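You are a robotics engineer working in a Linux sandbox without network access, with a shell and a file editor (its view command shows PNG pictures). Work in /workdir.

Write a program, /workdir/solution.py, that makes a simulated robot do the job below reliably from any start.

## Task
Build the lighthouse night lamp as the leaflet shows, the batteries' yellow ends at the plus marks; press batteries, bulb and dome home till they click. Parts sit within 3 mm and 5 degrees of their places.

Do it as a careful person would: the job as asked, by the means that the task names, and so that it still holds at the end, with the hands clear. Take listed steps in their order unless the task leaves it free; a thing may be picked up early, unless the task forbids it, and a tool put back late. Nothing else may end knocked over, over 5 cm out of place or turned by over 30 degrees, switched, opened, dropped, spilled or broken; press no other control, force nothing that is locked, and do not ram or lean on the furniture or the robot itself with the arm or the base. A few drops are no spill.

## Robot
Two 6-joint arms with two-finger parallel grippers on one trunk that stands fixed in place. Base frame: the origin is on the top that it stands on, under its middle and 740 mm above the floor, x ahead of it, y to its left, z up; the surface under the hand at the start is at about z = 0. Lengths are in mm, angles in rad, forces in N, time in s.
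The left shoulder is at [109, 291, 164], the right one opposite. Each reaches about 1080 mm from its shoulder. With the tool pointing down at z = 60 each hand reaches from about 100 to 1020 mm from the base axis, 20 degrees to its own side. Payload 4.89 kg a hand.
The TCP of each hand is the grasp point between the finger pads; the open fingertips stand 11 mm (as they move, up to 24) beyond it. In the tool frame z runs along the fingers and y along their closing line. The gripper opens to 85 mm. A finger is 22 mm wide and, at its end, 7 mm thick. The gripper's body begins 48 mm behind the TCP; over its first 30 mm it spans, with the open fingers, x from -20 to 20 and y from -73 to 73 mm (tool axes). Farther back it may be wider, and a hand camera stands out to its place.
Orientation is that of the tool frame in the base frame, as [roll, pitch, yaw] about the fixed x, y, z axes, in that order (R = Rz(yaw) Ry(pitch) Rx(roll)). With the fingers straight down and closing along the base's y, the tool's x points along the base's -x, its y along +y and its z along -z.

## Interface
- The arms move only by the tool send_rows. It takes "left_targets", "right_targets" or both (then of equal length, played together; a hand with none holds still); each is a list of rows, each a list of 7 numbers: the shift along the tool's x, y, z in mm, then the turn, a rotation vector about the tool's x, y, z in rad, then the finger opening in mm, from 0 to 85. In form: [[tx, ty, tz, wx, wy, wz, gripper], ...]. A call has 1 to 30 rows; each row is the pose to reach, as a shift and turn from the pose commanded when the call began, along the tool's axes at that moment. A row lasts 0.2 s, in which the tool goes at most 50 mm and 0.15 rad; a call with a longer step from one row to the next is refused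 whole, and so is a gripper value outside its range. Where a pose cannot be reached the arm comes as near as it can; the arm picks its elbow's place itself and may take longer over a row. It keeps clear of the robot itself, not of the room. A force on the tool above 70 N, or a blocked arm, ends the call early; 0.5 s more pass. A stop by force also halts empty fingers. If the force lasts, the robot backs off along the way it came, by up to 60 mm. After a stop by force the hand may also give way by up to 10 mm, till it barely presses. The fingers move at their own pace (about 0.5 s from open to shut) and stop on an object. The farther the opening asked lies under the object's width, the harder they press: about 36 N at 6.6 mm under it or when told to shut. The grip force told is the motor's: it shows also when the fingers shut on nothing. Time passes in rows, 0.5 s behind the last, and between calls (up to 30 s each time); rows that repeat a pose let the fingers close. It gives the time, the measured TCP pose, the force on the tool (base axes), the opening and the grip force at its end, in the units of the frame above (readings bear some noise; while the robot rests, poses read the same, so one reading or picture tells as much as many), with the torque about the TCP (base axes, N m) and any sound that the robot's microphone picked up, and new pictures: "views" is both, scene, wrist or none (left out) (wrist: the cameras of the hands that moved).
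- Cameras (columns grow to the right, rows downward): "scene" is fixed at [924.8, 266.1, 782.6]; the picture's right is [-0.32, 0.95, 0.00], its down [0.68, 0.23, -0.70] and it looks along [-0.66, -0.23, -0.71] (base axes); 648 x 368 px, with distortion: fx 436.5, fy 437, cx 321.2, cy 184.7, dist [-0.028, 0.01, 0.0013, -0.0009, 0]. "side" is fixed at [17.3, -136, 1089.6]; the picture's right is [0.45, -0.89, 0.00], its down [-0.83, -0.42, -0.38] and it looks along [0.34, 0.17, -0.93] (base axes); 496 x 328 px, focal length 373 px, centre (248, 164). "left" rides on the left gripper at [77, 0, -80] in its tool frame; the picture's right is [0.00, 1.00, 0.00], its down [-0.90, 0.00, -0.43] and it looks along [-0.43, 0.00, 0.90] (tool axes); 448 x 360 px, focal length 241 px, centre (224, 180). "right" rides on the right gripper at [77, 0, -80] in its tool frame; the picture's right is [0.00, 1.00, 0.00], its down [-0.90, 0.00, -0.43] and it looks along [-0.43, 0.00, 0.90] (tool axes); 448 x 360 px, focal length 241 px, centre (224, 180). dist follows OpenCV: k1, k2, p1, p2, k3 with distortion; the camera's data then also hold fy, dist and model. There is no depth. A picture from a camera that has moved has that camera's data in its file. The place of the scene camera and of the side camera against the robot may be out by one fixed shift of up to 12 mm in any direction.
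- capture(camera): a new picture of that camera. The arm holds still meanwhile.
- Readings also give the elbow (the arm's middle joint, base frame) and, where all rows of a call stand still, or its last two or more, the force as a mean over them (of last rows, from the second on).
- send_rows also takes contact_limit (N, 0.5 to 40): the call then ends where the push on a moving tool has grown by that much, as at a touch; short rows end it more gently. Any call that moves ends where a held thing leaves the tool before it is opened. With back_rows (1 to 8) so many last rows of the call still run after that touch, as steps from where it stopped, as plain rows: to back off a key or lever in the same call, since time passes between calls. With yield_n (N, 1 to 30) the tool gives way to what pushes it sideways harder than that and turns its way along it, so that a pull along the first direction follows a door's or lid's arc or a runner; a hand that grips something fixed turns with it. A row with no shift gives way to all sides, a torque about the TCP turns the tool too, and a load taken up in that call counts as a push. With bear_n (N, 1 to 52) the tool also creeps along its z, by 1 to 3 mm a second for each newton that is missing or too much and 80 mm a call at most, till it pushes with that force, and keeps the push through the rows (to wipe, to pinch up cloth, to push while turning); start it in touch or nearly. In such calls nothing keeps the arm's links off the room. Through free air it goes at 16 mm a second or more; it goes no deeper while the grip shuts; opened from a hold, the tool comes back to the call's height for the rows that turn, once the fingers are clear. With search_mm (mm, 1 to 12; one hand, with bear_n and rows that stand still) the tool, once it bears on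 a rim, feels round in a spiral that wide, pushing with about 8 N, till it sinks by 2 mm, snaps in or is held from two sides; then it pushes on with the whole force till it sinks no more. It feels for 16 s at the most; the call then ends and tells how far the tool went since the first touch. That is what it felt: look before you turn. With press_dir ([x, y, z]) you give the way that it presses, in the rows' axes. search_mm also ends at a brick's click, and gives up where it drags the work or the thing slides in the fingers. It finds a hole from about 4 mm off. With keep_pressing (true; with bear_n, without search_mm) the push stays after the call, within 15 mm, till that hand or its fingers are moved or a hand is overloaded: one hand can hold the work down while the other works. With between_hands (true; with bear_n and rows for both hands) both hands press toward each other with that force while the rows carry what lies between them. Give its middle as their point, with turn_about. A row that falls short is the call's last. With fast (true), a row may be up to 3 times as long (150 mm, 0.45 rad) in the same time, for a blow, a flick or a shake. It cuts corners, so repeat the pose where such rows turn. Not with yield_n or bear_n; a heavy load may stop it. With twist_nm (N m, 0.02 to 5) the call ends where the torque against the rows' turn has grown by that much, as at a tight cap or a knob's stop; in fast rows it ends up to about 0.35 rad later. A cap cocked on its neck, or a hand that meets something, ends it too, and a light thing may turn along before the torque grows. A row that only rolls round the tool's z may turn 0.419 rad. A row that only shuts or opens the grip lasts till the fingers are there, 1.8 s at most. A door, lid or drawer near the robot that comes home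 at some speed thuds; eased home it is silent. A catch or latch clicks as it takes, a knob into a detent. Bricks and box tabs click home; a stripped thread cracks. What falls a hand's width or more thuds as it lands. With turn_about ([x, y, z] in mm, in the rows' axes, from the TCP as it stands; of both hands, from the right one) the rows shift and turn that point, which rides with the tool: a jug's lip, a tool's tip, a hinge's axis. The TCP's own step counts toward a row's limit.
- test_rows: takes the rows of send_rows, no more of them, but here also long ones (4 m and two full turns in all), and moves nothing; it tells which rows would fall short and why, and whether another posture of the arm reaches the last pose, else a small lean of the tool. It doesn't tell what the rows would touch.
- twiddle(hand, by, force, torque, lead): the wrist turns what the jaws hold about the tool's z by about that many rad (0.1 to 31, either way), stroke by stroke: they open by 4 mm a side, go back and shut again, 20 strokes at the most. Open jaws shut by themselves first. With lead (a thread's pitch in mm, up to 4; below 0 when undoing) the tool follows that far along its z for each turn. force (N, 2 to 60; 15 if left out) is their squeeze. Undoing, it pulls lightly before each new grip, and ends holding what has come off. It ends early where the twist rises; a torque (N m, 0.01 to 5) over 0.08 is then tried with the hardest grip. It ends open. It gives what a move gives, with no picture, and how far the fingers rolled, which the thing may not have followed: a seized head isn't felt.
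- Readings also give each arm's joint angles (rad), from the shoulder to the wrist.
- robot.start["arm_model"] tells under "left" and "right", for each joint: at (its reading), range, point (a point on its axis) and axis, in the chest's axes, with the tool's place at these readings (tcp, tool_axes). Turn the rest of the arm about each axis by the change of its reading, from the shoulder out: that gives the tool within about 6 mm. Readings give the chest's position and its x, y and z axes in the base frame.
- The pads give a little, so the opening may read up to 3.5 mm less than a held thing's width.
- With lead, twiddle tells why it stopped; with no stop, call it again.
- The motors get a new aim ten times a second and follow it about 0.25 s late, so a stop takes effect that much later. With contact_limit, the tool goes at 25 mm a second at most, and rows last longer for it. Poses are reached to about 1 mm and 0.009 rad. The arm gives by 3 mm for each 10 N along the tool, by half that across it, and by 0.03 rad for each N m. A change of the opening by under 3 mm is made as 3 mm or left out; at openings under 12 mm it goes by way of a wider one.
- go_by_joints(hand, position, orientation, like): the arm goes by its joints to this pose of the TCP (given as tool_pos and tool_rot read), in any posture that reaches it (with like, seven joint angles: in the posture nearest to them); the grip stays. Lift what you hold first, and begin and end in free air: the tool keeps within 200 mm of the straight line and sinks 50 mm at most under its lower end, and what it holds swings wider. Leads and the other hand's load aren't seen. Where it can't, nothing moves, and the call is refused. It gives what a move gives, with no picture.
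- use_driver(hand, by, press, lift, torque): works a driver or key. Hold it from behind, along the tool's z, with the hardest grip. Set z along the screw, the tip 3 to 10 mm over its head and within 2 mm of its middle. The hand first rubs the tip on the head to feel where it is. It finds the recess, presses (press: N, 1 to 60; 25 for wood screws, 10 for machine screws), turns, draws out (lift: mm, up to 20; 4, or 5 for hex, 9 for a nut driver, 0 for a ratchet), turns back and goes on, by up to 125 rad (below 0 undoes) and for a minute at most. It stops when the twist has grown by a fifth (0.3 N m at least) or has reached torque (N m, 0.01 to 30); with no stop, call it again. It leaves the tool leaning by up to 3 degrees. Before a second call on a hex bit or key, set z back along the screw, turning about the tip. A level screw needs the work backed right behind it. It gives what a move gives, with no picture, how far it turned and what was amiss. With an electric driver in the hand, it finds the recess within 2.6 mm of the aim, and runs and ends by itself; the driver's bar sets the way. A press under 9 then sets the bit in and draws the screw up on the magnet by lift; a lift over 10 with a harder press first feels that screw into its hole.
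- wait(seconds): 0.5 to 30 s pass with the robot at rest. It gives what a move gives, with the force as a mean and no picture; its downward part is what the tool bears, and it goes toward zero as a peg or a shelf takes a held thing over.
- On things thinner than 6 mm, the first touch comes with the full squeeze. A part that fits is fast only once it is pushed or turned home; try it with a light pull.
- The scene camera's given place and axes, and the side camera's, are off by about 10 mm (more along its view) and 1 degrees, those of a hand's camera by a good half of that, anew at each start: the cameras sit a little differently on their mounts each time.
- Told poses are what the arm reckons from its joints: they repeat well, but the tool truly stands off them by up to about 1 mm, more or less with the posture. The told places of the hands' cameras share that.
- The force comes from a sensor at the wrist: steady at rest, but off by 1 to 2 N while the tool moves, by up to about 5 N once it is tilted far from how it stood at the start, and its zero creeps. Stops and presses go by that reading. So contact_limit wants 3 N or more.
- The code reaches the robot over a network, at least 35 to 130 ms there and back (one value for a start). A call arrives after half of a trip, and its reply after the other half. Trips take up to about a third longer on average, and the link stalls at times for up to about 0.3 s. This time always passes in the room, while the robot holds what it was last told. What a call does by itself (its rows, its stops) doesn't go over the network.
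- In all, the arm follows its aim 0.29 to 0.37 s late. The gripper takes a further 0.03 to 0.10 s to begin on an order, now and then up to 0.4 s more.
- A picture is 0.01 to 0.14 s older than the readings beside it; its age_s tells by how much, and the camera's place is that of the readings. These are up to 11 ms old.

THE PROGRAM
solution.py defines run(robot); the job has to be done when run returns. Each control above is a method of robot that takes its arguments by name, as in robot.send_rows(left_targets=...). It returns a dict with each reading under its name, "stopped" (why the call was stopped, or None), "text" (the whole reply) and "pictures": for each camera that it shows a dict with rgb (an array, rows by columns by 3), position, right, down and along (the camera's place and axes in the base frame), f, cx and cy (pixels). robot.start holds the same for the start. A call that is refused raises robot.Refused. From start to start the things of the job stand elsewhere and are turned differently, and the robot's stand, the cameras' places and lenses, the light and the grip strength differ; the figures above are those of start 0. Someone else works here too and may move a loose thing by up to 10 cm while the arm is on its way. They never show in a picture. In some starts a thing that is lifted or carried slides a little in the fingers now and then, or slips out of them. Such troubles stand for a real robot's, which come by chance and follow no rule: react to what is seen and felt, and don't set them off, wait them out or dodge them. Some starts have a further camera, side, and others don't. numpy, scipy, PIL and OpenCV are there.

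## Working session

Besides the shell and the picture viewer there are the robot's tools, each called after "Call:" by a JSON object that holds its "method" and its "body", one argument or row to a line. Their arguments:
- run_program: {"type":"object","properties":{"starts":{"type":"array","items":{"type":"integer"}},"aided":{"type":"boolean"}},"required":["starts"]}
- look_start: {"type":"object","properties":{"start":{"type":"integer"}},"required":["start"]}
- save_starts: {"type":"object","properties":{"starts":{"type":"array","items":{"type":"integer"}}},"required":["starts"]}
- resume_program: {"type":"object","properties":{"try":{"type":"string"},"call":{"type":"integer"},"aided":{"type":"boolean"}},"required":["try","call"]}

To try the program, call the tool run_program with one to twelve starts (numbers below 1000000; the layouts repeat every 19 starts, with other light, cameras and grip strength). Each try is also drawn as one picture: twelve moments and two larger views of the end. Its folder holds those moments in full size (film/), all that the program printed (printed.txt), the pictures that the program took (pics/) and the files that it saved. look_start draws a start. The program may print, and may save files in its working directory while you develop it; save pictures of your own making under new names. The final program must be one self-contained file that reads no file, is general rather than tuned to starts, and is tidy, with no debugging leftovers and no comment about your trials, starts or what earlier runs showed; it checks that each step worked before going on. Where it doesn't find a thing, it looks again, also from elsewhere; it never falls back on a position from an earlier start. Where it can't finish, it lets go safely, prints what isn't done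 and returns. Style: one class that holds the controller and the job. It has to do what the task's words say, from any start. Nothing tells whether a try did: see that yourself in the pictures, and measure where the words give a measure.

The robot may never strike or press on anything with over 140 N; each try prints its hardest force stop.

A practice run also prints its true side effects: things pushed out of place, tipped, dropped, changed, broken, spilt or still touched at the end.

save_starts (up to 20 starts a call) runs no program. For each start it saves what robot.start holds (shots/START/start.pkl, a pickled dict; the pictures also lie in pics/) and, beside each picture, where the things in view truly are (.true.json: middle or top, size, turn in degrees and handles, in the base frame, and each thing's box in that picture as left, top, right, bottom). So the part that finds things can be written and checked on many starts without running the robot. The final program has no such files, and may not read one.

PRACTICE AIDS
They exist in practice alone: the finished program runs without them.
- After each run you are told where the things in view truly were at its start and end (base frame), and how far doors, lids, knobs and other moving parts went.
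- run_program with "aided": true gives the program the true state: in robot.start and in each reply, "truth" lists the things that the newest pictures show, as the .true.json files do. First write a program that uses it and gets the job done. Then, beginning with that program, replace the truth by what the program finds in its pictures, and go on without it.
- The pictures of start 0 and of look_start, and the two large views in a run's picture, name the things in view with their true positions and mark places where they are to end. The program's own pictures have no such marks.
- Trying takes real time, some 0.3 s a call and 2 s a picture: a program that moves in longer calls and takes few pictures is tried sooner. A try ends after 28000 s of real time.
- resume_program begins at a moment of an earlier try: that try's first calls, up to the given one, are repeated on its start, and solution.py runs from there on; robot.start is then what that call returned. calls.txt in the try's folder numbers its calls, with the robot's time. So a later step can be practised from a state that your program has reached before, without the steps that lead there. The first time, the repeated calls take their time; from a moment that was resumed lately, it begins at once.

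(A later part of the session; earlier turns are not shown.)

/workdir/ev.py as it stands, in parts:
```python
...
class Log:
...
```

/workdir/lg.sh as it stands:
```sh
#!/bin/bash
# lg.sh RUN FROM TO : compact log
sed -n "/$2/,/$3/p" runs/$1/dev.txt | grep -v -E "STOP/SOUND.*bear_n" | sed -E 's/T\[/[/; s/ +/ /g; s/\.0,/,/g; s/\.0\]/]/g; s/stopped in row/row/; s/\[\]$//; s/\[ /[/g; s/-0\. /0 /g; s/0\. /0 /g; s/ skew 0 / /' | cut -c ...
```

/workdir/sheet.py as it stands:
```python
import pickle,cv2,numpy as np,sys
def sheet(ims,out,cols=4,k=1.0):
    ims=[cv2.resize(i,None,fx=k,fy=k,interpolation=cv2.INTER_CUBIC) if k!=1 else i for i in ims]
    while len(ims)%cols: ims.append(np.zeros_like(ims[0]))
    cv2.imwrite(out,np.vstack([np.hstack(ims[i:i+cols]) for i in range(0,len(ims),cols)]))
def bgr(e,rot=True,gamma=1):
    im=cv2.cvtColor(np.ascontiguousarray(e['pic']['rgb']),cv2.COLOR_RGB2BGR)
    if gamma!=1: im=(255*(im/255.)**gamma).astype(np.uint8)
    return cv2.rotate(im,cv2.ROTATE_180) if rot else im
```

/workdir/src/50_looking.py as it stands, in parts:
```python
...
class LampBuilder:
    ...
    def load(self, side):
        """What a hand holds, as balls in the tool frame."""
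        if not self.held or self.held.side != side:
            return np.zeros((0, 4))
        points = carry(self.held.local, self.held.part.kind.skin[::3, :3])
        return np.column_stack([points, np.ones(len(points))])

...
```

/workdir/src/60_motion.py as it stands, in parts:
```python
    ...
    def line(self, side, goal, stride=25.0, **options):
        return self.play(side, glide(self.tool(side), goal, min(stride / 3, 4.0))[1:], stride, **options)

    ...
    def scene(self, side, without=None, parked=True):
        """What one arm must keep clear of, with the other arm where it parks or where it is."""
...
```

```bash
cd /workdir && ./lg.sh 015_start38 "PLACED gallery" "XXX" 170 | grep -v -E "aim|last|hold" ; echo; ./lg.sh 015_start49 "PLACED gallery" "XXX" 230 | grep -v -E " aim |last" | head -70
```

```text
737s v102 PLACED gallery [348, 84, 160] err[-0.1 -0.3 -0.5] tilt 0 yaw 121.0
754s v104 refit bulb sc 0.68 sh 2.0 rest 1 [183.5 388.5 7. ] d [-1. 0.7 -3. ] tilt 90.0 yaw -91.6 [183, 390, 7] err[0.5 -0.5 0 ] tilt 90 yaw -90.0
754s v104 plan bulb stage [308. 371. 16.] right cost 3.49 w 25/35 lean 15/0 [20.6 1.2 12.4]
778s v105 gripped 24.9 25 [0.6 0.4 -0.1] [-0.7, 0.9, 1.1] 35.1
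789s v106 felt 0.16 [-0.2, 1.5, 1.5] row 14 
800s v108 refit bulb sc 0.73 sh 2.0 rest 1 [315.1 359.1 16. ] d [0.4 -0.5 -0.2] tilt 90.0 yaw -57.1 [314, 361, 16] err[0.5 -1.1 0 ] tilt 90 yaw -149.0
800s v108 plan bulb stage [235. 364. 14.] left cost 6.43 w 14/24 lean 45/45 [19.1 0 28.2]
831s v109 gripped 13.7 14 [0.2 0.3 0 ] [-0.9, 0.9, 0.4] 33.3
849s v111 felt 1.3 [0, 1.2, -0.7] row 15 
849s v111 in at (0, 0) [234.3 364.5 11.8]
864s v113 refit bulb sc 0.73 sh 2.0 rest None [234.8 365. 26. ] d [0.1 -0.3 -0.6] tilt 3.6 yaw 41.2 [235, 365, 24] err[-0.3 0 1. ] tilt 0 yaw 56.0
864s v113 plan bulb stage [235. 364. 14.] right cost 0.81 w 14/24 lean 4/0 [0 0 33.5]
890s v114 gripped 14.0 14 [0.3 0.1 -0.3] [-0.4, 1.2, 1.1] 32.7
904s v116 felt 4.64 [-0.8, 0.9, 1.9] row 11 
912s v116 felt 5.34 [-0.6, 1.3, 1.7] row 8 ( 
916s v116 felt 4.94 [-0.1, 1.1, 1.6] row 8 ( 
925s v116 felt 0.24 [0, 1.1, 2.2] row 15 
925s v116 in at (0, 1) [235.6 363.4 11.6]
936s v118 refit bulb sc 0.72 sh 2.0 rest None [235.3 363.8 25.4] d [0 0 0.] tilt 4.7 yaw -166.6 [235, 364, 24] err[0.3 -0.2 0.4] tilt 0 yaw 54.0
936s v118 plan bulb stage [235. 364. 14.] right cost 0.70 w 14/24 lean 5/0 [0 0 32.]
950s v119 gripped 14.0 14 [0.1 0 -0.1] [0.2, 1.1, 1.6] 32.5
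961s v121 felt 5.28 [0.2, 1.3, 2.3] row 11 
968s v121 felt 4.58 [-0.5, 0.8, 1.4] row 8 ( 
973s v121 felt 5.48 [0.3, 1, 1.9] row 8 ( 
978s v121 felt 5.28 [0, 0.6, 2.1] row 7 ( 
982s v121 felt 5.38 [-0.1, 1, 1.4] row 8 ( 
986s v121 felt 4.78 [-0.4, 1.3, 1.7] row 8 ( 
992s v122 felt 5.04 [0.2, 1.1, 1.8] row 9 ( 
996s v122 felt 5.54 [0.2, 1.4, 2.4] row 8 ( 
1005s v122 felt 0.74 [0.3, 1.2, 1.9] row 15 
1005s v122 in at (1, 1) [236.1 363. 11.6]
1017s v124 refit bulb sc 0.68 sh 2.0 rest 0 [235.4 363.7 25.3] d [-1.4 0 -0.5] tilt 0.0 yaw -13.1 [235, 364, 24] err[0.4 -0.3 0.3] tilt 0 yaw 49.0
1017s v124 plan bulb direct right cost 0.56 w 14/24 lean 0/0 [0 0 33.5]
1029s v125 gripped 14.0 14 [0.2 -0.1 0.2] [-0.2, 1.3, 1.1] 33.1
1043s v127 felt 1.97 [-0.5, 0.6, 1.6] row 15 
1043s v127 in at (0, 0) [348. 83.3 160.9]
1045s v127 pressed 12 [348.3 83.9 196.5] [-1.2, -0.1, 12] 14.0 
1047s v127 pressed 22 [348.1 84.5 194.8] [-1, -1, 20.9] 14.0 
1059s v129 built bulb sc 0.71 sh 1.9 rest - [348.1 84. 176.4] d [0.1 0.7 1.9] tilt 1.2 yaw -90.0 [348, 85, 175] err[0.1 -1. 0.4] tilt 0 yaw 36.0
1070s v129 tips touch [-0.2 -0.4 -0.4] [-0.6, 0.7, 2.3]
1072s v129 pressed 20 [348.5 84.4 210.1] [-1.8, -0.7, 20.6] 0.0 
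1074s v129 pressed 32 [348.5 84.1 209. ] [-1.6, -0.7, 32] 0.0 ['heard: snap']
1087s v131 built bulb sc 0.72 sh 1.9 rest - [349.1 83.9 175.7] d [1. -0.1 -0.7] tilt 2.2 yaw -90.8 [349, 85, 174] err[0.2 -1.1 0.7] tilt 0 yaw 36.0
1087s v131 PLACED bulb [349, 85, 174] err[0.1 -1.1 -0.1] tilt 0 yaw 36.0
1098s v133 refit tube sc 0.69 sh 2.0 rest 0 [87.5 280.5 15.9] d [0.2 0.1 0 ] tilt 0.0 yaw -8.2 [87, 281, 16] err[0.5 -0.5 0 ] tilt 0 yaw -94.0
1098s v133 plan tube direct right cost 1.02 w 33/43 lean 0/0 [-1.7 -6.3 36.5]
1120s v134 gripped 32.8 33 [-0.5 0.2 -0.1] [0, 1.3, 0.7] 35.6
1139s v136 felt 0.35 [0.1, 1.6, 1.5] row 16 
1139s v136 in at (0, 0) [349.3 84. 160.5]
1148s v138 built tube sc 0.77 sh 1.9 rest - [349.1 84.1 176.7] d [-0.2 0.1 0.3] tilt 0.6 yaw -90.5 [349, 84, 177] err[0.1 0.1 -0.2] tilt 0 yaw -130.0
1148s v138 PLACED tube [349, 84, 177] err[0.1 0.1 0 ] tilt 0 yaw -130.0
1162s v140 refit dome sc 0.80 sh 2.0 rest 0 [124.7 -302.5 12. ] d [-0.3 -0.7 0 ] tilt 0.0 yaw 4.0 [125, -302, 16] err[-0.3 -0.5 0 ] tilt 0 yaw 68.0
1162s v140 plan dome direct left cost 1.73 w 39/49 lean 15/15 [4.1 2.4 27.7]
1186s v141 gripped 38.9 39 [0.4 -0.1 0 ] [0.6, 1.1, -0.3] 35.9
1202s v143 felt 1.45 [0.5, 0.7, 0] row 15 
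1202s v143 in at (0, 0) [349. 84.2 187.6]
1204s v143 pressed 12 [350.8 88.6 216.4] [-1.5, 2.2, 11.2] 38.9 
1206s v143 pressed 22 [350.8 88.5 216.1] [-2.2, 3.2, 21.3] 38.9 
1218s v145 built dome sc 0.80 sh 2.0 rest - [349.1 84.5 201.2] d [0.1 0.3 1.6] tilt 0.6 yaw -90.2 [350, 85, 205] err[-0.9 -0.6 0.2] tilt 0 yaw 108.0
1227s v145 tips touch [0.2 0.4 0.9] [0.2, 0.5, 0.9]
1229s v145 pressed 20 [349.5 84.4 243.6] [-1.4, 1.6, 18.6] 0.0 
1231s v145 pressed 32 [350.3 84. 242.7] [-1.5, 2, 33.5] 0.0 ['heard: snap']
1244s v147 built dome sc 0.84 sh 2.0 rest - [350.3 84.4 200.3] d [1.2 -0.1 -0.8] tilt 0.2 yaw -90.1 [350, 84, 204] err[0.3 0.4 0.3] tilt 0 yaw 108.0
1244s v147 PLACED dome [350, 84, 204] err[0.3 0.4 0.2] tilt 0 yaw 108.0
1251s v149 built dome sc 0.79 sh 2.0 rest - [350.2 84.5 200 ] d [-0.1 0.1 -0.2] tilt 0.8 yaw -90.2 [350, 84, 204] err[0.2 0.4 0 ] tilt 0 yaw 108.0
1258s v151 built roof sc 0.86 sh 1.9 rest - [352.2 -20.9 76.1] d [0.6 0.1 0.1] tilt 0.3 yaw -90.4 [352, -21, 86] err[0.2 0.1 0.1] tilt 0 yaw -90.0
1265s v153 built tree sc 0.81 sh 2.0 rest - [282.3 41.7 56.5] d [0.2 0.4 -0.3] tilt 0.8 yaw -90.2 [282, 41, 57] err[0.3 0.7 -0.3] tilt 0 yaw -83.0
1273s v155 built tree sc 0.76 sh 2.0 rest - [283.2 -71.3 56.6] d [0.1 -0.2 -0.2] tilt 0.8 yaw -90.0 [283, -71, 57] err[0.2 -0.3 -0.2] tilt 0 yaw 71.0

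732s v97 PLACED gallery [350, 85, 160] err[0.7 -0.1 -0.5] tilt 0 yaw -46.0
743s v99 refit bulb sc 0.64 sh 2.0 rest None [184.7 285.9 9.6] d [0.5 1.3 -0.4] tilt 124.6 yaw 156.3 [186, 285, 11] err[-0.5 0.7 -0.8] tilt 127 yaw -162.0
743s v99 plan bulb stage [152. 210 7.] right cost 3.19 w 14/24 lean 5/30 [20.6 0 9.6]
759s v100 gripped 14.1 14 [-0.7 -0.6 -0.7] [-0.1, -0.3, 0.9] 19.5
768s v101 hold sc 0.52 sh 0.89 [0.5 -0.2 0.3] [0 0 0.] w 14.1 [164, 210, 52] err[0.3 0.3 -0.7] tilt 92 yaw 84.0
774s v101 felt -0.15 [-0.3, -1.4, 1.8] row 13 
787s v103 refit bulb sc 0.64 sh 2.0 rest 1 [164.8 211.6 7. ] d [-0.5 2.1 0.1] tilt 90.0 yaw -1.3 [163, 212, 7] err[0.8 -0.4 0 ] tilt 90 yaw 90.0
787s v103 plan bulb stage [235. 365. 14.] right cost 6.15 w 14/24 lean 45/45 [19.1 0 28.2]
807s v104 gripped 13.7 14 [0.1 0.4 -0.4] [1.5, 0.9, -0.7] 21.5
816s v105 hold sc 0.59 sh 0.57 [0.2 0 0.4] [0 0 0.] w 13.7 [235, 365, 69] err[0.4 0.7 -0.1] tilt 1 yaw -155.0
819s v106 hold sc 0.54 sh 0.57 [0.1 -0.1 0.2] [0 0 0.] w 13.7 [236, 365, 38] err[-0.3 0.1 0.2] tilt 1 yaw -156.0
824s v106 felt 0.41 [0.5, -0.1, 1.4] row 17 
824s v106 in at (0, 0) [235.6 365.5 11.5]
840s v108 refit bulb sc 0.69 sh 2.0 rest None [235. 364.6 26.1] d [-0.4 -0.8 0.8] tilt 4.9 yaw -118.1 [235, 365, 24] err[-0.1 -0.4 1.2] tilt 0 yaw -155.0
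840s v108 plan bulb stage [235. 365. 14.] right cost 0.57 w 14/24 lean 5/0 [0 0 32.]
854s v109 gripped 14.1 14 [0.3 0 -0.3] [0.8, 0, 0.5] 20.6
857s v110 hold sc 0.58 sh 0.62 [0 0.1 0.2] [0 0 0.] w 14.1 [236, 365, 68] err[-0.9 0 0.9] tilt 6 yaw -152.0
860s v111 hold sc 0.66 sh 0.62 [0.2 0 0.4] [0 0 -0.] w 14.1 [236, 365, 38] err[-1.1 -0.1 0.4] tilt 6 yaw -152.0
865s v111 felt 5.85 [0.5, -0.1, 0.9] row 10 
872s v111 felt 5.95 [0.5, -0.5, 0.5] row 8 ( 
879s v111 felt 6.15 [0.6, 0.4, 0.8] row 7 ( 
884s v111 felt 5.85 [0.4, -0.6, 1.5] row 8 ( 
891s v111 felt 6.15 [1.3, -0.5, 0.7] row 7 ( 
899s v111 felt 4.55 [0.2, -0.3, 1.1] row 10 
901s v112 hold sc 0.65 sh 0.62 [0.2 0 0.3] [0 0 0.] w 14.1 [235, 364, 32] err[-1.2 0 0.5] tilt 6 yaw -152.0
907s v112 felt 6.01 [0, -0.5, 0.8] row 8 ( 
914s v112 felt 6.11 [0.2, 0.2, 0.9] row 8 ( 
921s v112 felt 5.81 [0.7, -0.9, 0.7] row 8 ( 
926s v112 felt 6.31 [0.6, 0.2, 1.7] row 6 ( 
930s v112 felt 6.11 [0.7, 0.3, 1.5] row 8 ( 
935s v112 felt 6.21 [0.7, -0.5, 1.1] row 8 ( 
936s v113 hold sc 0.69 sh 0.62 [0.2 0 0.3] [0 0 -0.] w 14.1 [236, 367, 32] err[-0.6 -0.6 1.1] tilt 6 yaw -152.0
941s v113 felt 1.41 [1.6, -0.4, 1] row 14 
941s v113 in at (3, 0) [232.7 363.4 11.6]
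953s v115 refit bulb sc 0.70 sh 2.0 rest None [235. 364.4 26. ] d [1.8 0.7 -0.5] tilt 5.1 yaw 2.2 [235, 365, 24] err[0 -0.7 1. ] tilt 0 yaw -152.0
953s v115 plan bulb stage [235. 365. 14.] right cost 0.61 w 14/24 lean 5/0 [0 0 32.]
964s v116 gripped 14.1 14 [0.3 0 0.2] [0.9, -0.7, 0.2] 20.1
968s v117 hold SLID sc 0.84 sh 0.60 [0.2 -0.1 0.5] [0 9. 0.] w 14.1 [235, 366, 68] err[0.5 -0.3 0.3] tilt 7 yaw -149.0
971s v118 hold sc 0.85 sh 0.55 [0.2 -0.1 0.1] [0 0 -0.] w 13.7 [235, 365, 38] err[0.5 -0.6 0.6] tilt 3 yaw -149.0
978s v118 felt 0.4 [0.4, 0.5, 0.9] row 17 
978s v118 in at (0, 0) [235.6 364.9 11.7]
990s v120 refit bulb sc 0.70 sh 2.0 rest None [235.9 365.5 25.8] d [0.3 0.6 0.2] tilt 5.1 yaw -0.0 [235, 365, 24] err[0.9 0.4 0.8] tilt 0 yaw -149.0
990s v120 plan bulb stage [235. 365. 14.] right cost 0.62 w 14/24 lean 5/0 [0 0 32.]
1001s v121 gripped 14.1 14 [0.1 -0.4 -0.2] [0.7, -0.7, 1.1] 31.6
1004s v122 hold sc 0.58 sh 0.62 [0.1 0 0.2] [0 0 0.] w 14.1 [235, 365, 69] err[0.2 0.3 0.2] tilt 6 yaw -153.0
1008s v123 hold sc 0.69 sh 0.62 [0.3 -0.1 0.3] [0 0 0.] w 14.1 [235, 365, 38] err[0 0.2 0.4] tilt 6 yaw -153.0
1012s v123 felt 4.68 [1.2, -0.2, 1] row 11 
1016s v123 felt 3.88 [1.2, -0.4, 0.4] row 10 
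1024s v123 felt 5.38 [0.4, -0.1, 1.3] row 9 ( 
1031s v123 felt 4.48 [1.4, 0.2, 1.3] row 11 
1039s v123 felt 5.08 [0.7, -0.5, 0.7] row 9 ( 
1046s v123 felt 5.38 [0.4, -0.4, 1.4] row 9 ( 
1048s v124 hold sc 0.61 sh 0.60 [0.2 -0.1 0.2] [0 0 0.] w 14.1 [237, 364, 32] err[0.1 -0.4 0.5] tilt 6 yaw -153.0
1053s v124 felt 5.4 [0.8, -0.2, 1.3] row 7 ( 
1057s v124 felt 5.5 [1.2, 0.1, 1.5] row 8 ( 
1062s v124 felt 4.4 [1.1, 0.1, 0.7] row 10 
1067s v124 felt 5.8 [1.4, -0.1, 1.2] row 7 ( 
1074s v124 felt 4.7 [1.1, -0.3, 1] row 9 ( 
1079s v124 felt 5.4 [0.6, -0.2, 0.5] row 8 ( 
1081s v125 hold sc 0.68 sh 0.62 [0.2 -0.1 0.2] [0 0 0.] w 14.1 [234, 366, 32] err[0.5 -0.5 0.4] tilt 6 yaw -153.0
1087s v125 felt 5.87 [1.4, 0.1, 1] row 7 ( 
1091s v125 felt 5.57 [0.7, 0.1, 1] row 8 ( 
1100s v125 felt 0.67 [0.4, 0.4, 1.2] row 15 
1100s v125 in at (2, 1.2) [236.1 363. 11.6]
1113s v127 refit bulb sc 0.70 sh 2.0 rest None [235.3 364.7 25.5] d [-0.8 1. -0.3] tilt 5.8 yaw 5.8 [235, 365, 24] err[0.3 -0.4 0.5] tilt 0 yaw -152.0
1113s v127 plan bulb stage [235. 365. 14.] right cost 0.72 w 14/24 lean 6/0 [0 0 32.]
1128s v128 gripped 14.1 14 [-0.5 0.2 0.2] [0.1, -0.4, 0.6] 20.0
1132s v129 hold sc 0.55 sh 0.58 [-0.1 0 0.1] [0 0 0.] w 14.1 [234, 366, 69] err[0.3 -0.8 0.3] tilt 7 yaw -148.0
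1135s v130 hold sc 0.64 sh 0.60 [0.2 0 0.2] [0 0 0.] w 14.1 [235, 365, 38] err[0.6 -0.4 0.5] tilt 7 yaw -148.0
1142s v130 felt 5.07 [0.7, 0, 1.6] row 10 
```

```bash
cd /workdir && ./lg.sh 015_start49 "^1142s" "XXX" 260 | grep -v -E " aim |last|felt [45]|hold" | cut -c1-250 | head -90
```

```text
1147s v130 felt 3.67 [0.6, 0.5, 0.3] row 9 ( 
1171s v130 felt 0.87 [0.8, 0.1, 1.5] row 14 
1171s v130 in at (2, 0) [236.1 363.2 11.6]
1184s v132 refit bulb sc 0.68 sh 2.0 rest None [235.1 364.3 26.1] d [-0.8 0.8 0.1] tilt 3.8 yaw -60.4 [235, 365, 24] err[0.1 -0.8 1.1] tilt 0 yaw -148.0
1184s v132 plan bulb stage [235. 365. 14.] right cost 0.59 w 14/24 lean 4/0 [0 0 32.]
1199s v133 gripped 14.1 14 [-0.3 0.3 -0.1] [1.5, 0, 1.5] 31.8
1221s v135 felt 6.09 [1.3, -0.2, 1.2] row 8 ( 
1225s v135 felt 6.19 [0.4, -0.1, 1.5] row 8 ( 
1229s v135 felt 6.19 [0.3, 0.3, 1.2] row 8 ( 
1234s v135 felt 1.39 [0.5, 0.8, 1.3] row 14 
1234s v135 in at (2, 0) [235.3 363.1 11.6]
1246s v137 refit bulb sc 0.70 sh 2.0 rest None [235.6 364.9 25.7] d [0.1 2. -0.7] tilt 5.8 yaw -2.5 [235, 365, 24] err[0.7 -0.1 0.7] tilt 0 yaw -155.0
1246s v137 plan bulb stage [235. 365. 14.] right cost 0.65 w 14/24 lean 6/0 [0 0 32.]
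1260s v138 gripped 14.1 14 [0.5 -0.1 0.2] [0.7, -1.2, 0.6] 21.5
1302s v140 felt 1.25 [0.8, -0.2, 0.8] row 14 
1302s v140 in at (2, 0) [237.1 364.2 11.6]
1313s v142 refit bulb sc 0.11 sh 2.0 rest 1 [225.2 361.4 16. ] d [-11.9 -2.9 -10.3] tilt 90.0 yaw -132.9 [272, 344, 16] err[-46.1 18.2 0 ] tilt 90 yaw -108.0
1318s v143 found bulb sc 0.87 sh 1.0 rest - [270.4 343.9 16.3] d [0 0 0.] tilt 90.1 yaw 160.5 [272, 344, 16] err[-0.6 -0.4 0.3] tilt 90 yaw -108.0
1325s v145 refit bulb sc 0.74 sh 2.0 rest None [270.3 343.9 16.9] d [-0.1 0 0.6] tilt 91.8 yaw 168.3 [272, 344, 16] err[-0.7 -0.4 0.9] tilt 90 yaw -108.0
1325s v145 plan bulb stage [289. 337. 16.] right cost 1.25 w 14/24 lean 2/0 [20 0 14.]
1342s v146 gripped 14.1 14 [-0.2 0 0 ] [0.3, 0.7, 0.7] 19.4
1357s v147 felt 0.04 [0.5, 0.6, 1.2] row 13 
1369s v149 refit bulb sc 0.69 sh 2.0 rest 1 [300.5 329.5 16. ] d [0.2 -0.7 0 ] tilt 90.0 yaw -31.4 [299, 331, 16] err[0.6 -1. 0 ] tilt 90 yaw 60.0
1369s v149 plan bulb stage [235. 365. 14.] right cost 6.17 w 14/24 lean 45/45 [19.1 0 28.2]
1388s v150 gripped 13.7 14 [-0.2 0.1 0 ] [1.4, 1.2, 0.1] 31.6
1413s v152 felt 0.17 [0.3, 0.6, 1.8] row 15 
1413s v152 in at (1, 0) [235.2 364.6 11.6]
1429s v154 refit bulb sc 0.70 sh 2.0 rest None [234.6 364.5 25.8] d [-0.2 0.2 0.4] tilt 4.8 yaw -120.0 [235, 365, 24] err[-0.5 -0.4 0.8] tilt 0 yaw -132.0
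1429s v154 plan bulb stage [235. 365. 14.] right cost 0.66 w 14/24 lean 5/0 [0 0 32.]
1444s v155 gripped 14.1 14 [0.4 0.4 1.2] [0.8, 0.1, 1.2] 20.7
1466s v157 felt 0.96 [0.2, 0.3, 1.2] row 13 
1466s v157 in at (1, 0) [234.2 365.9 11.6]
1478s v159 refit bulb sc 0.66 sh 2.0 rest 0 [235. 364.5 25.3] d [1.2 -1. -0.8] tilt 0.0 yaw 138.5 [235, 365, 24] err[0 -0.5 0.3] tilt 0 yaw -148.0
1478s v159 plan bulb direct right cost 0.63 w 14/24 lean 0/0 [0 0 33.5]
1495s v160 gripped 14.1 14 [0.4 0.1 -0.7] [0.1, -0.6, 0.4] 21.4
1511s v162 felt 1.85 [0.4, 0.1, 1.1] row 14 
1511s v162 in at (0, 0) [350.4 85.3 161.2]
1513s v162 pressed 12 [350.4 86.1 195.7] [-1.1, -1, 11.4] 14.1 
1515s v162 pressed 22 [350.3 86.2 192.5] [-0.1, -1.6, 20.7] 14.1 
1528s v164 built bulb sc 0.63 sh 1.9 rest - [350.9 85.3 177. ] d [0.4 0 2.2] tilt 1.2 yaw -89.8 [350, 86, 175] err[0.9 -0.7 1. ] tilt 0 yaw -164.0
1536s v164 tips touch [0.6 0.4 -0.1] [0, 0, 1.2]
1538s v164 pressed 20 [351.5 86. 210.8] [-1.3, -0.5, 18.3] 0.0 
1540s v164 pressed 32 [352.1 85.9 209.8] [-3, -2, 32.2] 0.0 ['heard: snap']
1553s v166 built bulb sc 0.62 sh 1.9 rest - [350.5 85.5 175. ] d [-0.3 0.2 -2. ] tilt 2.2 yaw -89.5 [351, 85, 174] err[-0.4 0.5 0 ] tilt 0 yaw -164.0
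1553s v166 PLACED bulb [351, 85, 174] err[-0.5 0.5 -0.1] tilt 0 yaw -164.0
1562s v168 refit tube sc 0.66 sh 2.0 rest 1 [165.8 392. 16.6] d [-0.4 0.5 0 ] tilt 90.0 yaw 177.4 [166, 392, 16] err[-0.2 0 0.6] tilt 90 yaw 88.0
1562s v168 plan tube stage [300 300 9.] right cost 4.86 w 33/43 lean 45/45 [10.2 0 33.2]
1567s v169 SHORT right 1 [[1.063, 1.108, 0.76, 1.444, 0.888, -2.192], array([4.4, 13.4]), [1.063, 1.068, 0.721, 1.365, 0.888, -2.192], array([23.5, 13.4])] [1.36 -0.3 1.1 0.8 1.58 0.8 ] (row 2: the arm would meet the robot's body; short by 34.0 mm an
1578s v171 built bulb sc 0.69 sh 1.9 rest - [351.2 85.6 175.6] d [0.7 0 0.7] tilt 0.3 yaw -90.6 [351, 85, 174] err[0.2 0.6 0.6] tilt 0 yaw -164.0
1578s v171 UNDONE bulb
1585s v173 built gallery sc 0.73 sh 1.7 rest - [351.1 85.6 157.7] d [0.4 0.7 -0.3] tilt 1.7 yaw -88.8 [351, 85, 160] err[0.1 0.6 -0.8] tilt 0 yaw -46.0
1585s v173 UNDONE gallery
1585s v173 built narrowest ring sc 0.00 sh 0.0 rest - [350 84.3 137.1] d [0 0 0.] tilt 0.0 yaw -90.0 [350, 85, 137] err[0 -0.7 0 ] tilt 0 yaw -92.0
1585s v173 UNDONE narrowest ring
1585s v173 built second narrowest ring sc 0.00 sh 0.0 rest - [349.5 84.1 107.1] d [0 0 0.] tilt 0.0 yaw -90.0 [350, 85, 107] err[-0.5 -0.9 0 ] tilt 0 yaw -98.0
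1585s v173 UNDONE second narrowest ring
1585s v173 built second widest ring sc 0.00 sh 0.0 rest - [349.9 84.1 77.1] d [0 0 0.] tilt 0.0 yaw -90.0 [350, 85, 77] err[-0.1 -0.9 0 ] tilt 0 yaw 179.0
1585s v173 UNDONE second widest ring
1585s v173 built widest ring sc 0.00 sh 0.0 rest - [349.3 83.9 47.1] d [0 0 0.] tilt 0.0 yaw -90.0 [350, 84, 47] err[-0.7 -0.1 0 ] tilt 0 yaw -98.0
1585s v173 UNDONE widest ring
1625s v176 SHORT right 27 [[-1.099, -0.667, 2.515, 1.596, 1.739, 2.339], array([81.7, 25.4]), [-1.164, -0.704, 2.548, 1.586, 1.754, 2.511], array([70.5, 17. ])] [1.36 -0.3 1.1 0.8 1.58 0.8 ] (row 28: the arm would meet the robot's body; short by 7.0 
1625s v176 SHORT right 27 [[-1.099, -0.667, 2.515, 1.596, 1.739, 2.339], array([81.7, 25.4]), [-1.164, -0.704, 2.548, 1.586, 1.754, 2.511], array([70.5, 17. ])] [1.36 -0.3 1.1 0.8 1.58 0.8 ] (row 28: the arm would meet the robot's body; short by 7.0 
1625s v176 no route right [0.56 0.3 1.67 1.85 1.34 -2.08] [-1.16 -0.7 2.55 1.59 1.75 2.51]
1625s v176 SHORT right 25 [[-1.262, -0.615, 2.452, 1.566, 1.66, 2.198], array([94.1, 34.6]), [-1.332, -0.65, 2.482, 1.555, 1.672, 2.361], array([90.5, 26.8])] [1.36 -0.3 1.1 0.8 1.58 0.8 ] (row 26: joint 6 at its end (1 is at the shoulder); short by 
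1625s v176 SHORT right 25 [[-1.262, -0.615, 2.452, 1.566, 1.66, 2.198], array([94.1, 34.6]), [-1.332, -0.65, 2.482, 1.555, 1.672, 2.361], array([90.5, 26.8])] [1.36 -0.3 1.1 0.8 1.58 0.8 ] (row 26: joint 6 at its end (1 is at the shoulder); short by 
1625s v176 no route right [0.56 0.3 1.67 1.85 1.34 -2.08] [-1.48 -0.72 2.55 1.53 1.7 2.71]
1711s v197 found widest ring sc 0.48 sh 0.8 rest - [464.7 -645.9 28. ] d [0 0 0.] tilt 97.8 yaw 159.9 [350, 84, 47] err[114.8 -730 -19. ] tilt 0 yaw -98.0
1722s v197 STOP/SOUND right {} row 7 (right hand): the force on the tool passed its limit at 81 N (the readings are from after the stop); the commanded pose is now the me 
1723s v197 STOP/SOUND right {} row 3 (right hand): the force on the tool passed its limit at 79 N (the readings are from after the stop); the commanded pose is now the me 
1724s v197 STOP/SOUND right {} row 4 (right hand): the force on the tool passed its limit at 70 N (the readings are from after the stop); the commanded pose is now the me 
1726s v197 STOP/SOUND right {} row 4 (right hand): the force on the tool passed its limit at 106 N (the readings are from after the stop); the commanded pose is now the m 
1727s v197 STOP/SOUND right {} row 4 (right hand): the force on the tool passed its limit at 97 N (the readings are from after the stop); the commanded pose is now the me 
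1729s v197 STOP/SOUND right {} row 6 (right hand): the force on the tool passed its limit at 73 N (the readings are from after the stop); the commanded pose is now the me 
1731s v197 STOP/SOUND right {} row 5 (right hand): the force on the tool passed its limit at 98 N (the readings are from after the stop); the commanded pose is now the me 
1732s v197 STOP/SOUND right {} row 5 (right hand): the force on the tool passed its limit at 93 N (the readings are from after the stop); the commanded pose is now the me 
1734s v197 STOP/SOUND right {} row 5 (right hand): the force on the tool passed its limit at 95 N (the readings are from after the stop); the commanded pose is now the me 
1735s v197 STOP/SOUND right {} row 5 (right hand): the force on the tool passed its limit at 90 N (the readings are from after the stop); the commanded pose is now the me 
1737s v197 STOP/SOUND right {} row 5 (right hand): the force on the tool passed its limit at 88 N (the readings are from after the stop); the commanded pose is now the me 
1743s v197 STOP/SOUND right {} row 2 (right hand): the force on the tool passed its limit at 116 N (the readings are from after the stop); the commanded pose is now the m 
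1746s v198 refit widest ring sc 0.45 sh 1.0 rest None [464.9 -631.6 27. ] d [0.2 14.3 -1. ] tilt 89.8 yaw -2.0 [350, 84, 47] err[114.8 -715.6 -20 ] tilt 0 yaw -98.0
1746s v198 plan widest ring stage [420 -315. 9.] right cost 4.90 w 57/67 lean 45/45 [9.8 0 24.8]
1752s v198 STOP/SOUND right {} row 6 (right hand): the arm was blocked (hand on something outside); the commanded pose is now the measured one 
1762s v200 refit widest ring sc 0.16 sh 2.0 rest 1 [478.1 -634.8 27.8] d [13.1 -3.2 0.9] tilt 94.0 yaw -159.1 [350, 84, 47] err[128.1 -718.8 -19.1] tilt 0 yaw -98.0
1795s v205 found widest ring sc 0.73 sh 0.5 rest - [301.5 -633.8 27.8] d [0 0 0.] tilt 93.2 yaw -20.5 [350, 84, 47] err[-48.6 -717.8 -19.2] tilt 0 yaw -98.0
1816s v207 refit widest ring sc 0.04 sh 2.0 rest 1 [314.8 -622.7 27.8] d [13.3 11.1 0 ] tilt 94.0 yaw -38.5 [350, 84, 47] err[-35.3 -706.7 -19.1] tilt 0 yaw -98.0
```

```bash
cd /workdir && ./lg.sh 015_start39 "PLACED gallery" "XXX" 150 | grep -E "refit|plan|STOP|SHORT|route" | head -14; grep -E "PLACED|STOP|SHORT|route|SLID|LOST|UNDONE|plan.*stage" runs/015_start42/dev.txt | cut -c1-120
```

```text
788s v104 refit bulb sc 0.66 sh 2.0 rest 1 [228.5 405.6 16. ] d [4. -1.4 2.9] tilt 90.0 yaw 157.7 [230, 405, 16] err[-0.6 0.2 0 ] tilt 90 yaw 68.0
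788s v104 plan bulb stage [303. 367. 16.] right cost 2.06 w 14/24 lean 0/0 [20 0 14.]
842s v108 refit bulb sc 0.68 sh 2.0 rest 1 [315.4 359.8 16. ] d [0.4 -0.4 0.8] tilt 90.0 yaw -33.3 [315, 360, 16] err[-0.5 0.4 0 ] tilt 90 yaw -120.0
842s v108 plan bulb stage [235. 365. 14.] right cost 6.28 w 14/24 lean 45/45 [19.1 0 28.2]
923s v113 refit bulb sc 0.73 sh 2.0 rest None [234.3 364.9 26.4] d [0.3 -0.4 0.7] tilt 4.7 yaw -30.6 [236, 365, 24] err[-1.8 -0.2 1.4] tilt 0 yaw 2.0
923s v113 plan bulb stage [235. 365. 14.] right cost 0.54 w 14/24 lean 5/0 [0 0 32.]
985s v118 refit bulb sc 0.72 sh 2.0 rest None [233.7 365.6 25.7] d [0.7 1.5 -1.1] tilt 6.0 yaw -122.3 [235, 365, 24] err[-1.3 0.5 0.7] tilt 0 yaw 0.0
985s v118 plan bulb stage [235. 365. 14.] right cost 0.69 w 14/24 lean 6/0 [0 0 32.]
1028s v123 refit bulb sc 0.73 sh 2.0 rest None [233.9 365. 26.2] d [0.5 0.6 0.2] tilt 4.4 yaw -0.9 [235, 365, 24] err[-1.1 0 1.2] tilt 0 yaw -3.0
1028s v123 plan bulb stage [235. 365. 14.] right cost 0.59 w 14/24 lean 4/0 [0 0 32.]
1197s v134 refit bulb sc 0.72 sh 2.0 rest None [233.8 366.1 26.6] d [-0.1 0.9 -3.2] tilt 3.5 yaw -81.2 [235, 365, 24] err[-1.2 1.2 1.6] tilt 0 yaw -3.
1197s v134 plan bulb stage [235. 365. 14.] right cost 0.47 w 14/24 lean 4/0 [0 0 32.]
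1250s v139 refit bulb sc 0.70 sh 2.0 rest None [233.9 365.8 25.8] d [0.2 -0.4 0 ] tilt 5.1 yaw 0.0 [235, 365, 24] err[-1. 0.7 0.8] tilt 0 yaw -4.0
1250s v139 plan bulb stage [235. 365. 14.] right cost 0.64 w 14/24 lean 5/0 [0 0 32.]
112s v15 plan battery stage [ 150. -180.    7.] left cost 1.13 w 14/24 skew 0 lean 0/0 [20.  0. 25.]
145s v19 plan battery stage [ 150. -150.    7.] left cost 1.16 w 14/24 skew 0 lean 0/0 [20.  0. 25.]
208s v26   STOP/SOUND left {'bear_n': 12, 'press_dir': [0.003999989333341867, -0.0015926401752804846, 0.9999907317483523
219s v28 PLACED battery T[367.0, -120.0, 40.0] err[-0.   0.3  0. ] tilt 1 yaw -90.0
270s v33   STOP/SOUND left {'bear_n': 12, 'press_dir': [1.0842021724855044e-19, 0.0015926529164868282, 0.999998731727539
281s v35 PLACED battery T[336.0, -120.0, 40.0] err[-0.1  0.3  0. ] tilt 1 yaw -90.0
359s v49 PLACED house T[351.0, -120.0, 49.0] err[ 0.3 -0.1  0. ] tilt 0 yaw 90.0
406s v56 PLACED roof T[351.0, -120.0, 86.0] err[ 0.3 -0.2  0. ] tilt 0 yaw -90.0
459s v63 PLACED tree T[282.0, -58.0, 57.0] err[ 0.2 -0.1  0. ] tilt 0 yaw 73.0
514s v70 PLACED tree T[283.0, -170.0, 57.0] err[ 0.3 -1.3  0. ] tilt 0 yaw 71.0
562s v77 PLACED widest ring T[349.0, -16.0, 47.0] err[ 0.3 -0.   0. ] tilt 0 yaw -107.0
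571s v79 plan second widest ring stage [346. 229.   9.] left cost 0.66 w 53/63 skew 0 lean 14/0 [ 0.   0.  24.1]
643s v88 PLACED second widest ring T[349.0, -16.0, 77.0] err[0.  0.3 0. ] tilt 0 yaw 0.0
690s v95 PLACED second narrowest ring T[349.0, -15.0, 107.0] err[ 0.1 -0.9  0. ] tilt 0 yaw -61.0
736s v102 PLACED narrowest ring T[349.0, -15.0, 137.0] err[0.  0.6 0. ] tilt 0 yaw -91.0
744s v104 plan gallery stage [ 420. -386.    9.] right cost 1.06 w 55.5/66 skew 0 lean 20/0 [ 0.   0.  24.1]
829s v113 PLACED gallery T[349.0, -15.0, 160.0] err[-0.1  0.1 -0.5] tilt 0 yaw -24.0
844s v115 plan bulb stage [306. 269.  16.] right cost 1.87 w 14/24 skew 0 lean 0/0 [20.  -0.  20.5]
890s v119 plan bulb stage [236. 265.  14.] right cost 6.15 w 14/24 skew 0 lean 45/45 [19.1 -0.  28.2]
1014s v129   STOP/SOUND right {'bear_n': 32, 'press_dir': [-0.00899987850049207, 0.003592500360130738, 0.999953046961775
1027s v131 PLACED bulb T[350.0, -15.0, 174.0] err[ 0.1 -0.3 -0.1] tilt 0 yaw -176.0
1073s v138 PLACED tube T[349.0, -14.0, 177.0] err[ 1.  -0.5  0. ] tilt 0 yaw 29.0
1162s v145   STOP/SOUND left {'bear_n': 32, 'press_dir': [0.004999979166692709, -0.005592554527886239, 0.999971861375201
1175s v147 PLACED dome T[350.0, -15.0, 204.0] err[ 0.6 -0.5  0.2] tilt 0 yaw -126.0
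```

```bash
cd /workdir && python3 ev.py 015_start49:r197:r198:r199:r205 && python3 - <<'E'
import cv2,numpy as np,glob
a=cv2.imread('v/a.png')
ims=[cv2.resize(cv2.imread(glob.glob(f'shots/{s}/pics/*scene.png')[0]),(533,303)) for s in (11,0,4)]
b=np.hstack(ims); b=cv2.resize(b,(1600,303))
cv2.imwrite('v/a.png',np.vstack([a,b]))
from ev import *
L=Log('015_start49')
for n in (197,198,199,205): print(L.views[n]['tool'][:3,2:].T.round(2))
E
grep -n "force on the tool" runs/015_start49/calls.txt | head -3 | cut -c1-400
```

```text
[[ 2.300e-01  2.300e-01 -9.500e-01]
 [ 4.367e+02  4.685e+02  1.424e+02]]
[[ 7.000e-02 -2.700e-01 -9.600e-01]
 [ 4.647e+02 -6.310e+02  8.740e+01]]
[[-1.300e-01  1.300e-01 -9.800e-01]
 [ 4.767e+02 -6.452e+02  8.590e+01]]
[[ 0.000e+00 -9.000e-02 -1.000e+00]
 [ 1.392e+02 -2.841e+02  1.495e+02]]
```

View /workdir/v/a.png

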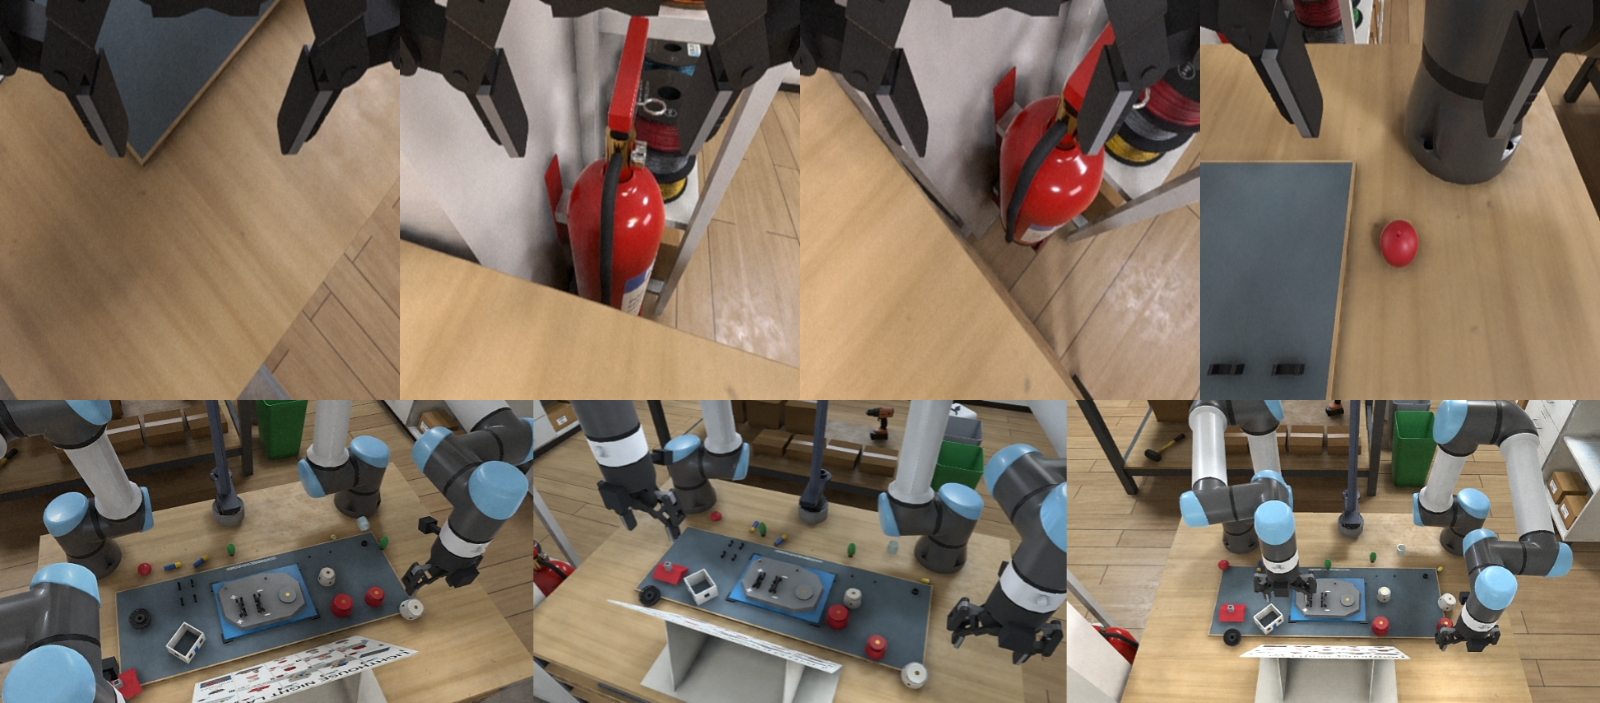

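```bash
cd /workdir && cat > tmp.py <<'E'
import cv2,numpy as np,glob,json,pickle
from sheet import sheet
ims=[]
xs=np.arange(1100,-400,-4.0); ys=np.arange(1000,-1000,-4.0)
G=np.stack(np.meshgrid(ys,xs)[::-1]+(np.zeros((len(xs),len(ys))),),-1) if 0 else np.dstack([np.repeat(xs[:,None],len(ys),1),np.repeat(ys[None],len(xs),0),np.zeros((len(xs),len(ys)))])
for s in (0,1,2,3,4,5,7,11,14):
    st=pickle.load(open(f'shots/{s}/start.pkl','rb')); out=None
    for cam in ('scene','side'):
        if cam not in st['pictures']: continue
        p=st['pictures'][cam]; R=np.column_stack([p['right'],p['down'],p['along']]); c=(G-p['position'])@R
        u=c[...,0]/c[...,2]*p['f']+p['cx']; v=c[...,1]/c[...,2]*p['f']+p['cy']; u[c[...,2]<0]=-9
        im=cv2.remap(p['rgb'][...,::-1].copy(),u.astype('f4'),v.astype('f4'),1)
        out=im if out is None else np.where(out.sum(-1,keepdims=True)>0,out,im)
    out=out.copy()
    for y in range(-800,801,200): cv2.line(out,(int((1000-y)/4),0),(int((1000-y)/4),400),(0,255,255) if abs(y)==600 else (255,255,255),1)
    for x in range(-200,1001,200): cv2.line(out,(0,int((1100-x)/4)),(500,int((1100-x)/4)),(0,255,255) if x in(0,600) else (255,255,255),1)
    cv2.putText(out,str(s),(3,20),0,.7,(0,0,255),2); ims.append(out)
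sheet(ims,'v/a.png',3)
E
python3 tmp.py
```

```text
(no output)
```

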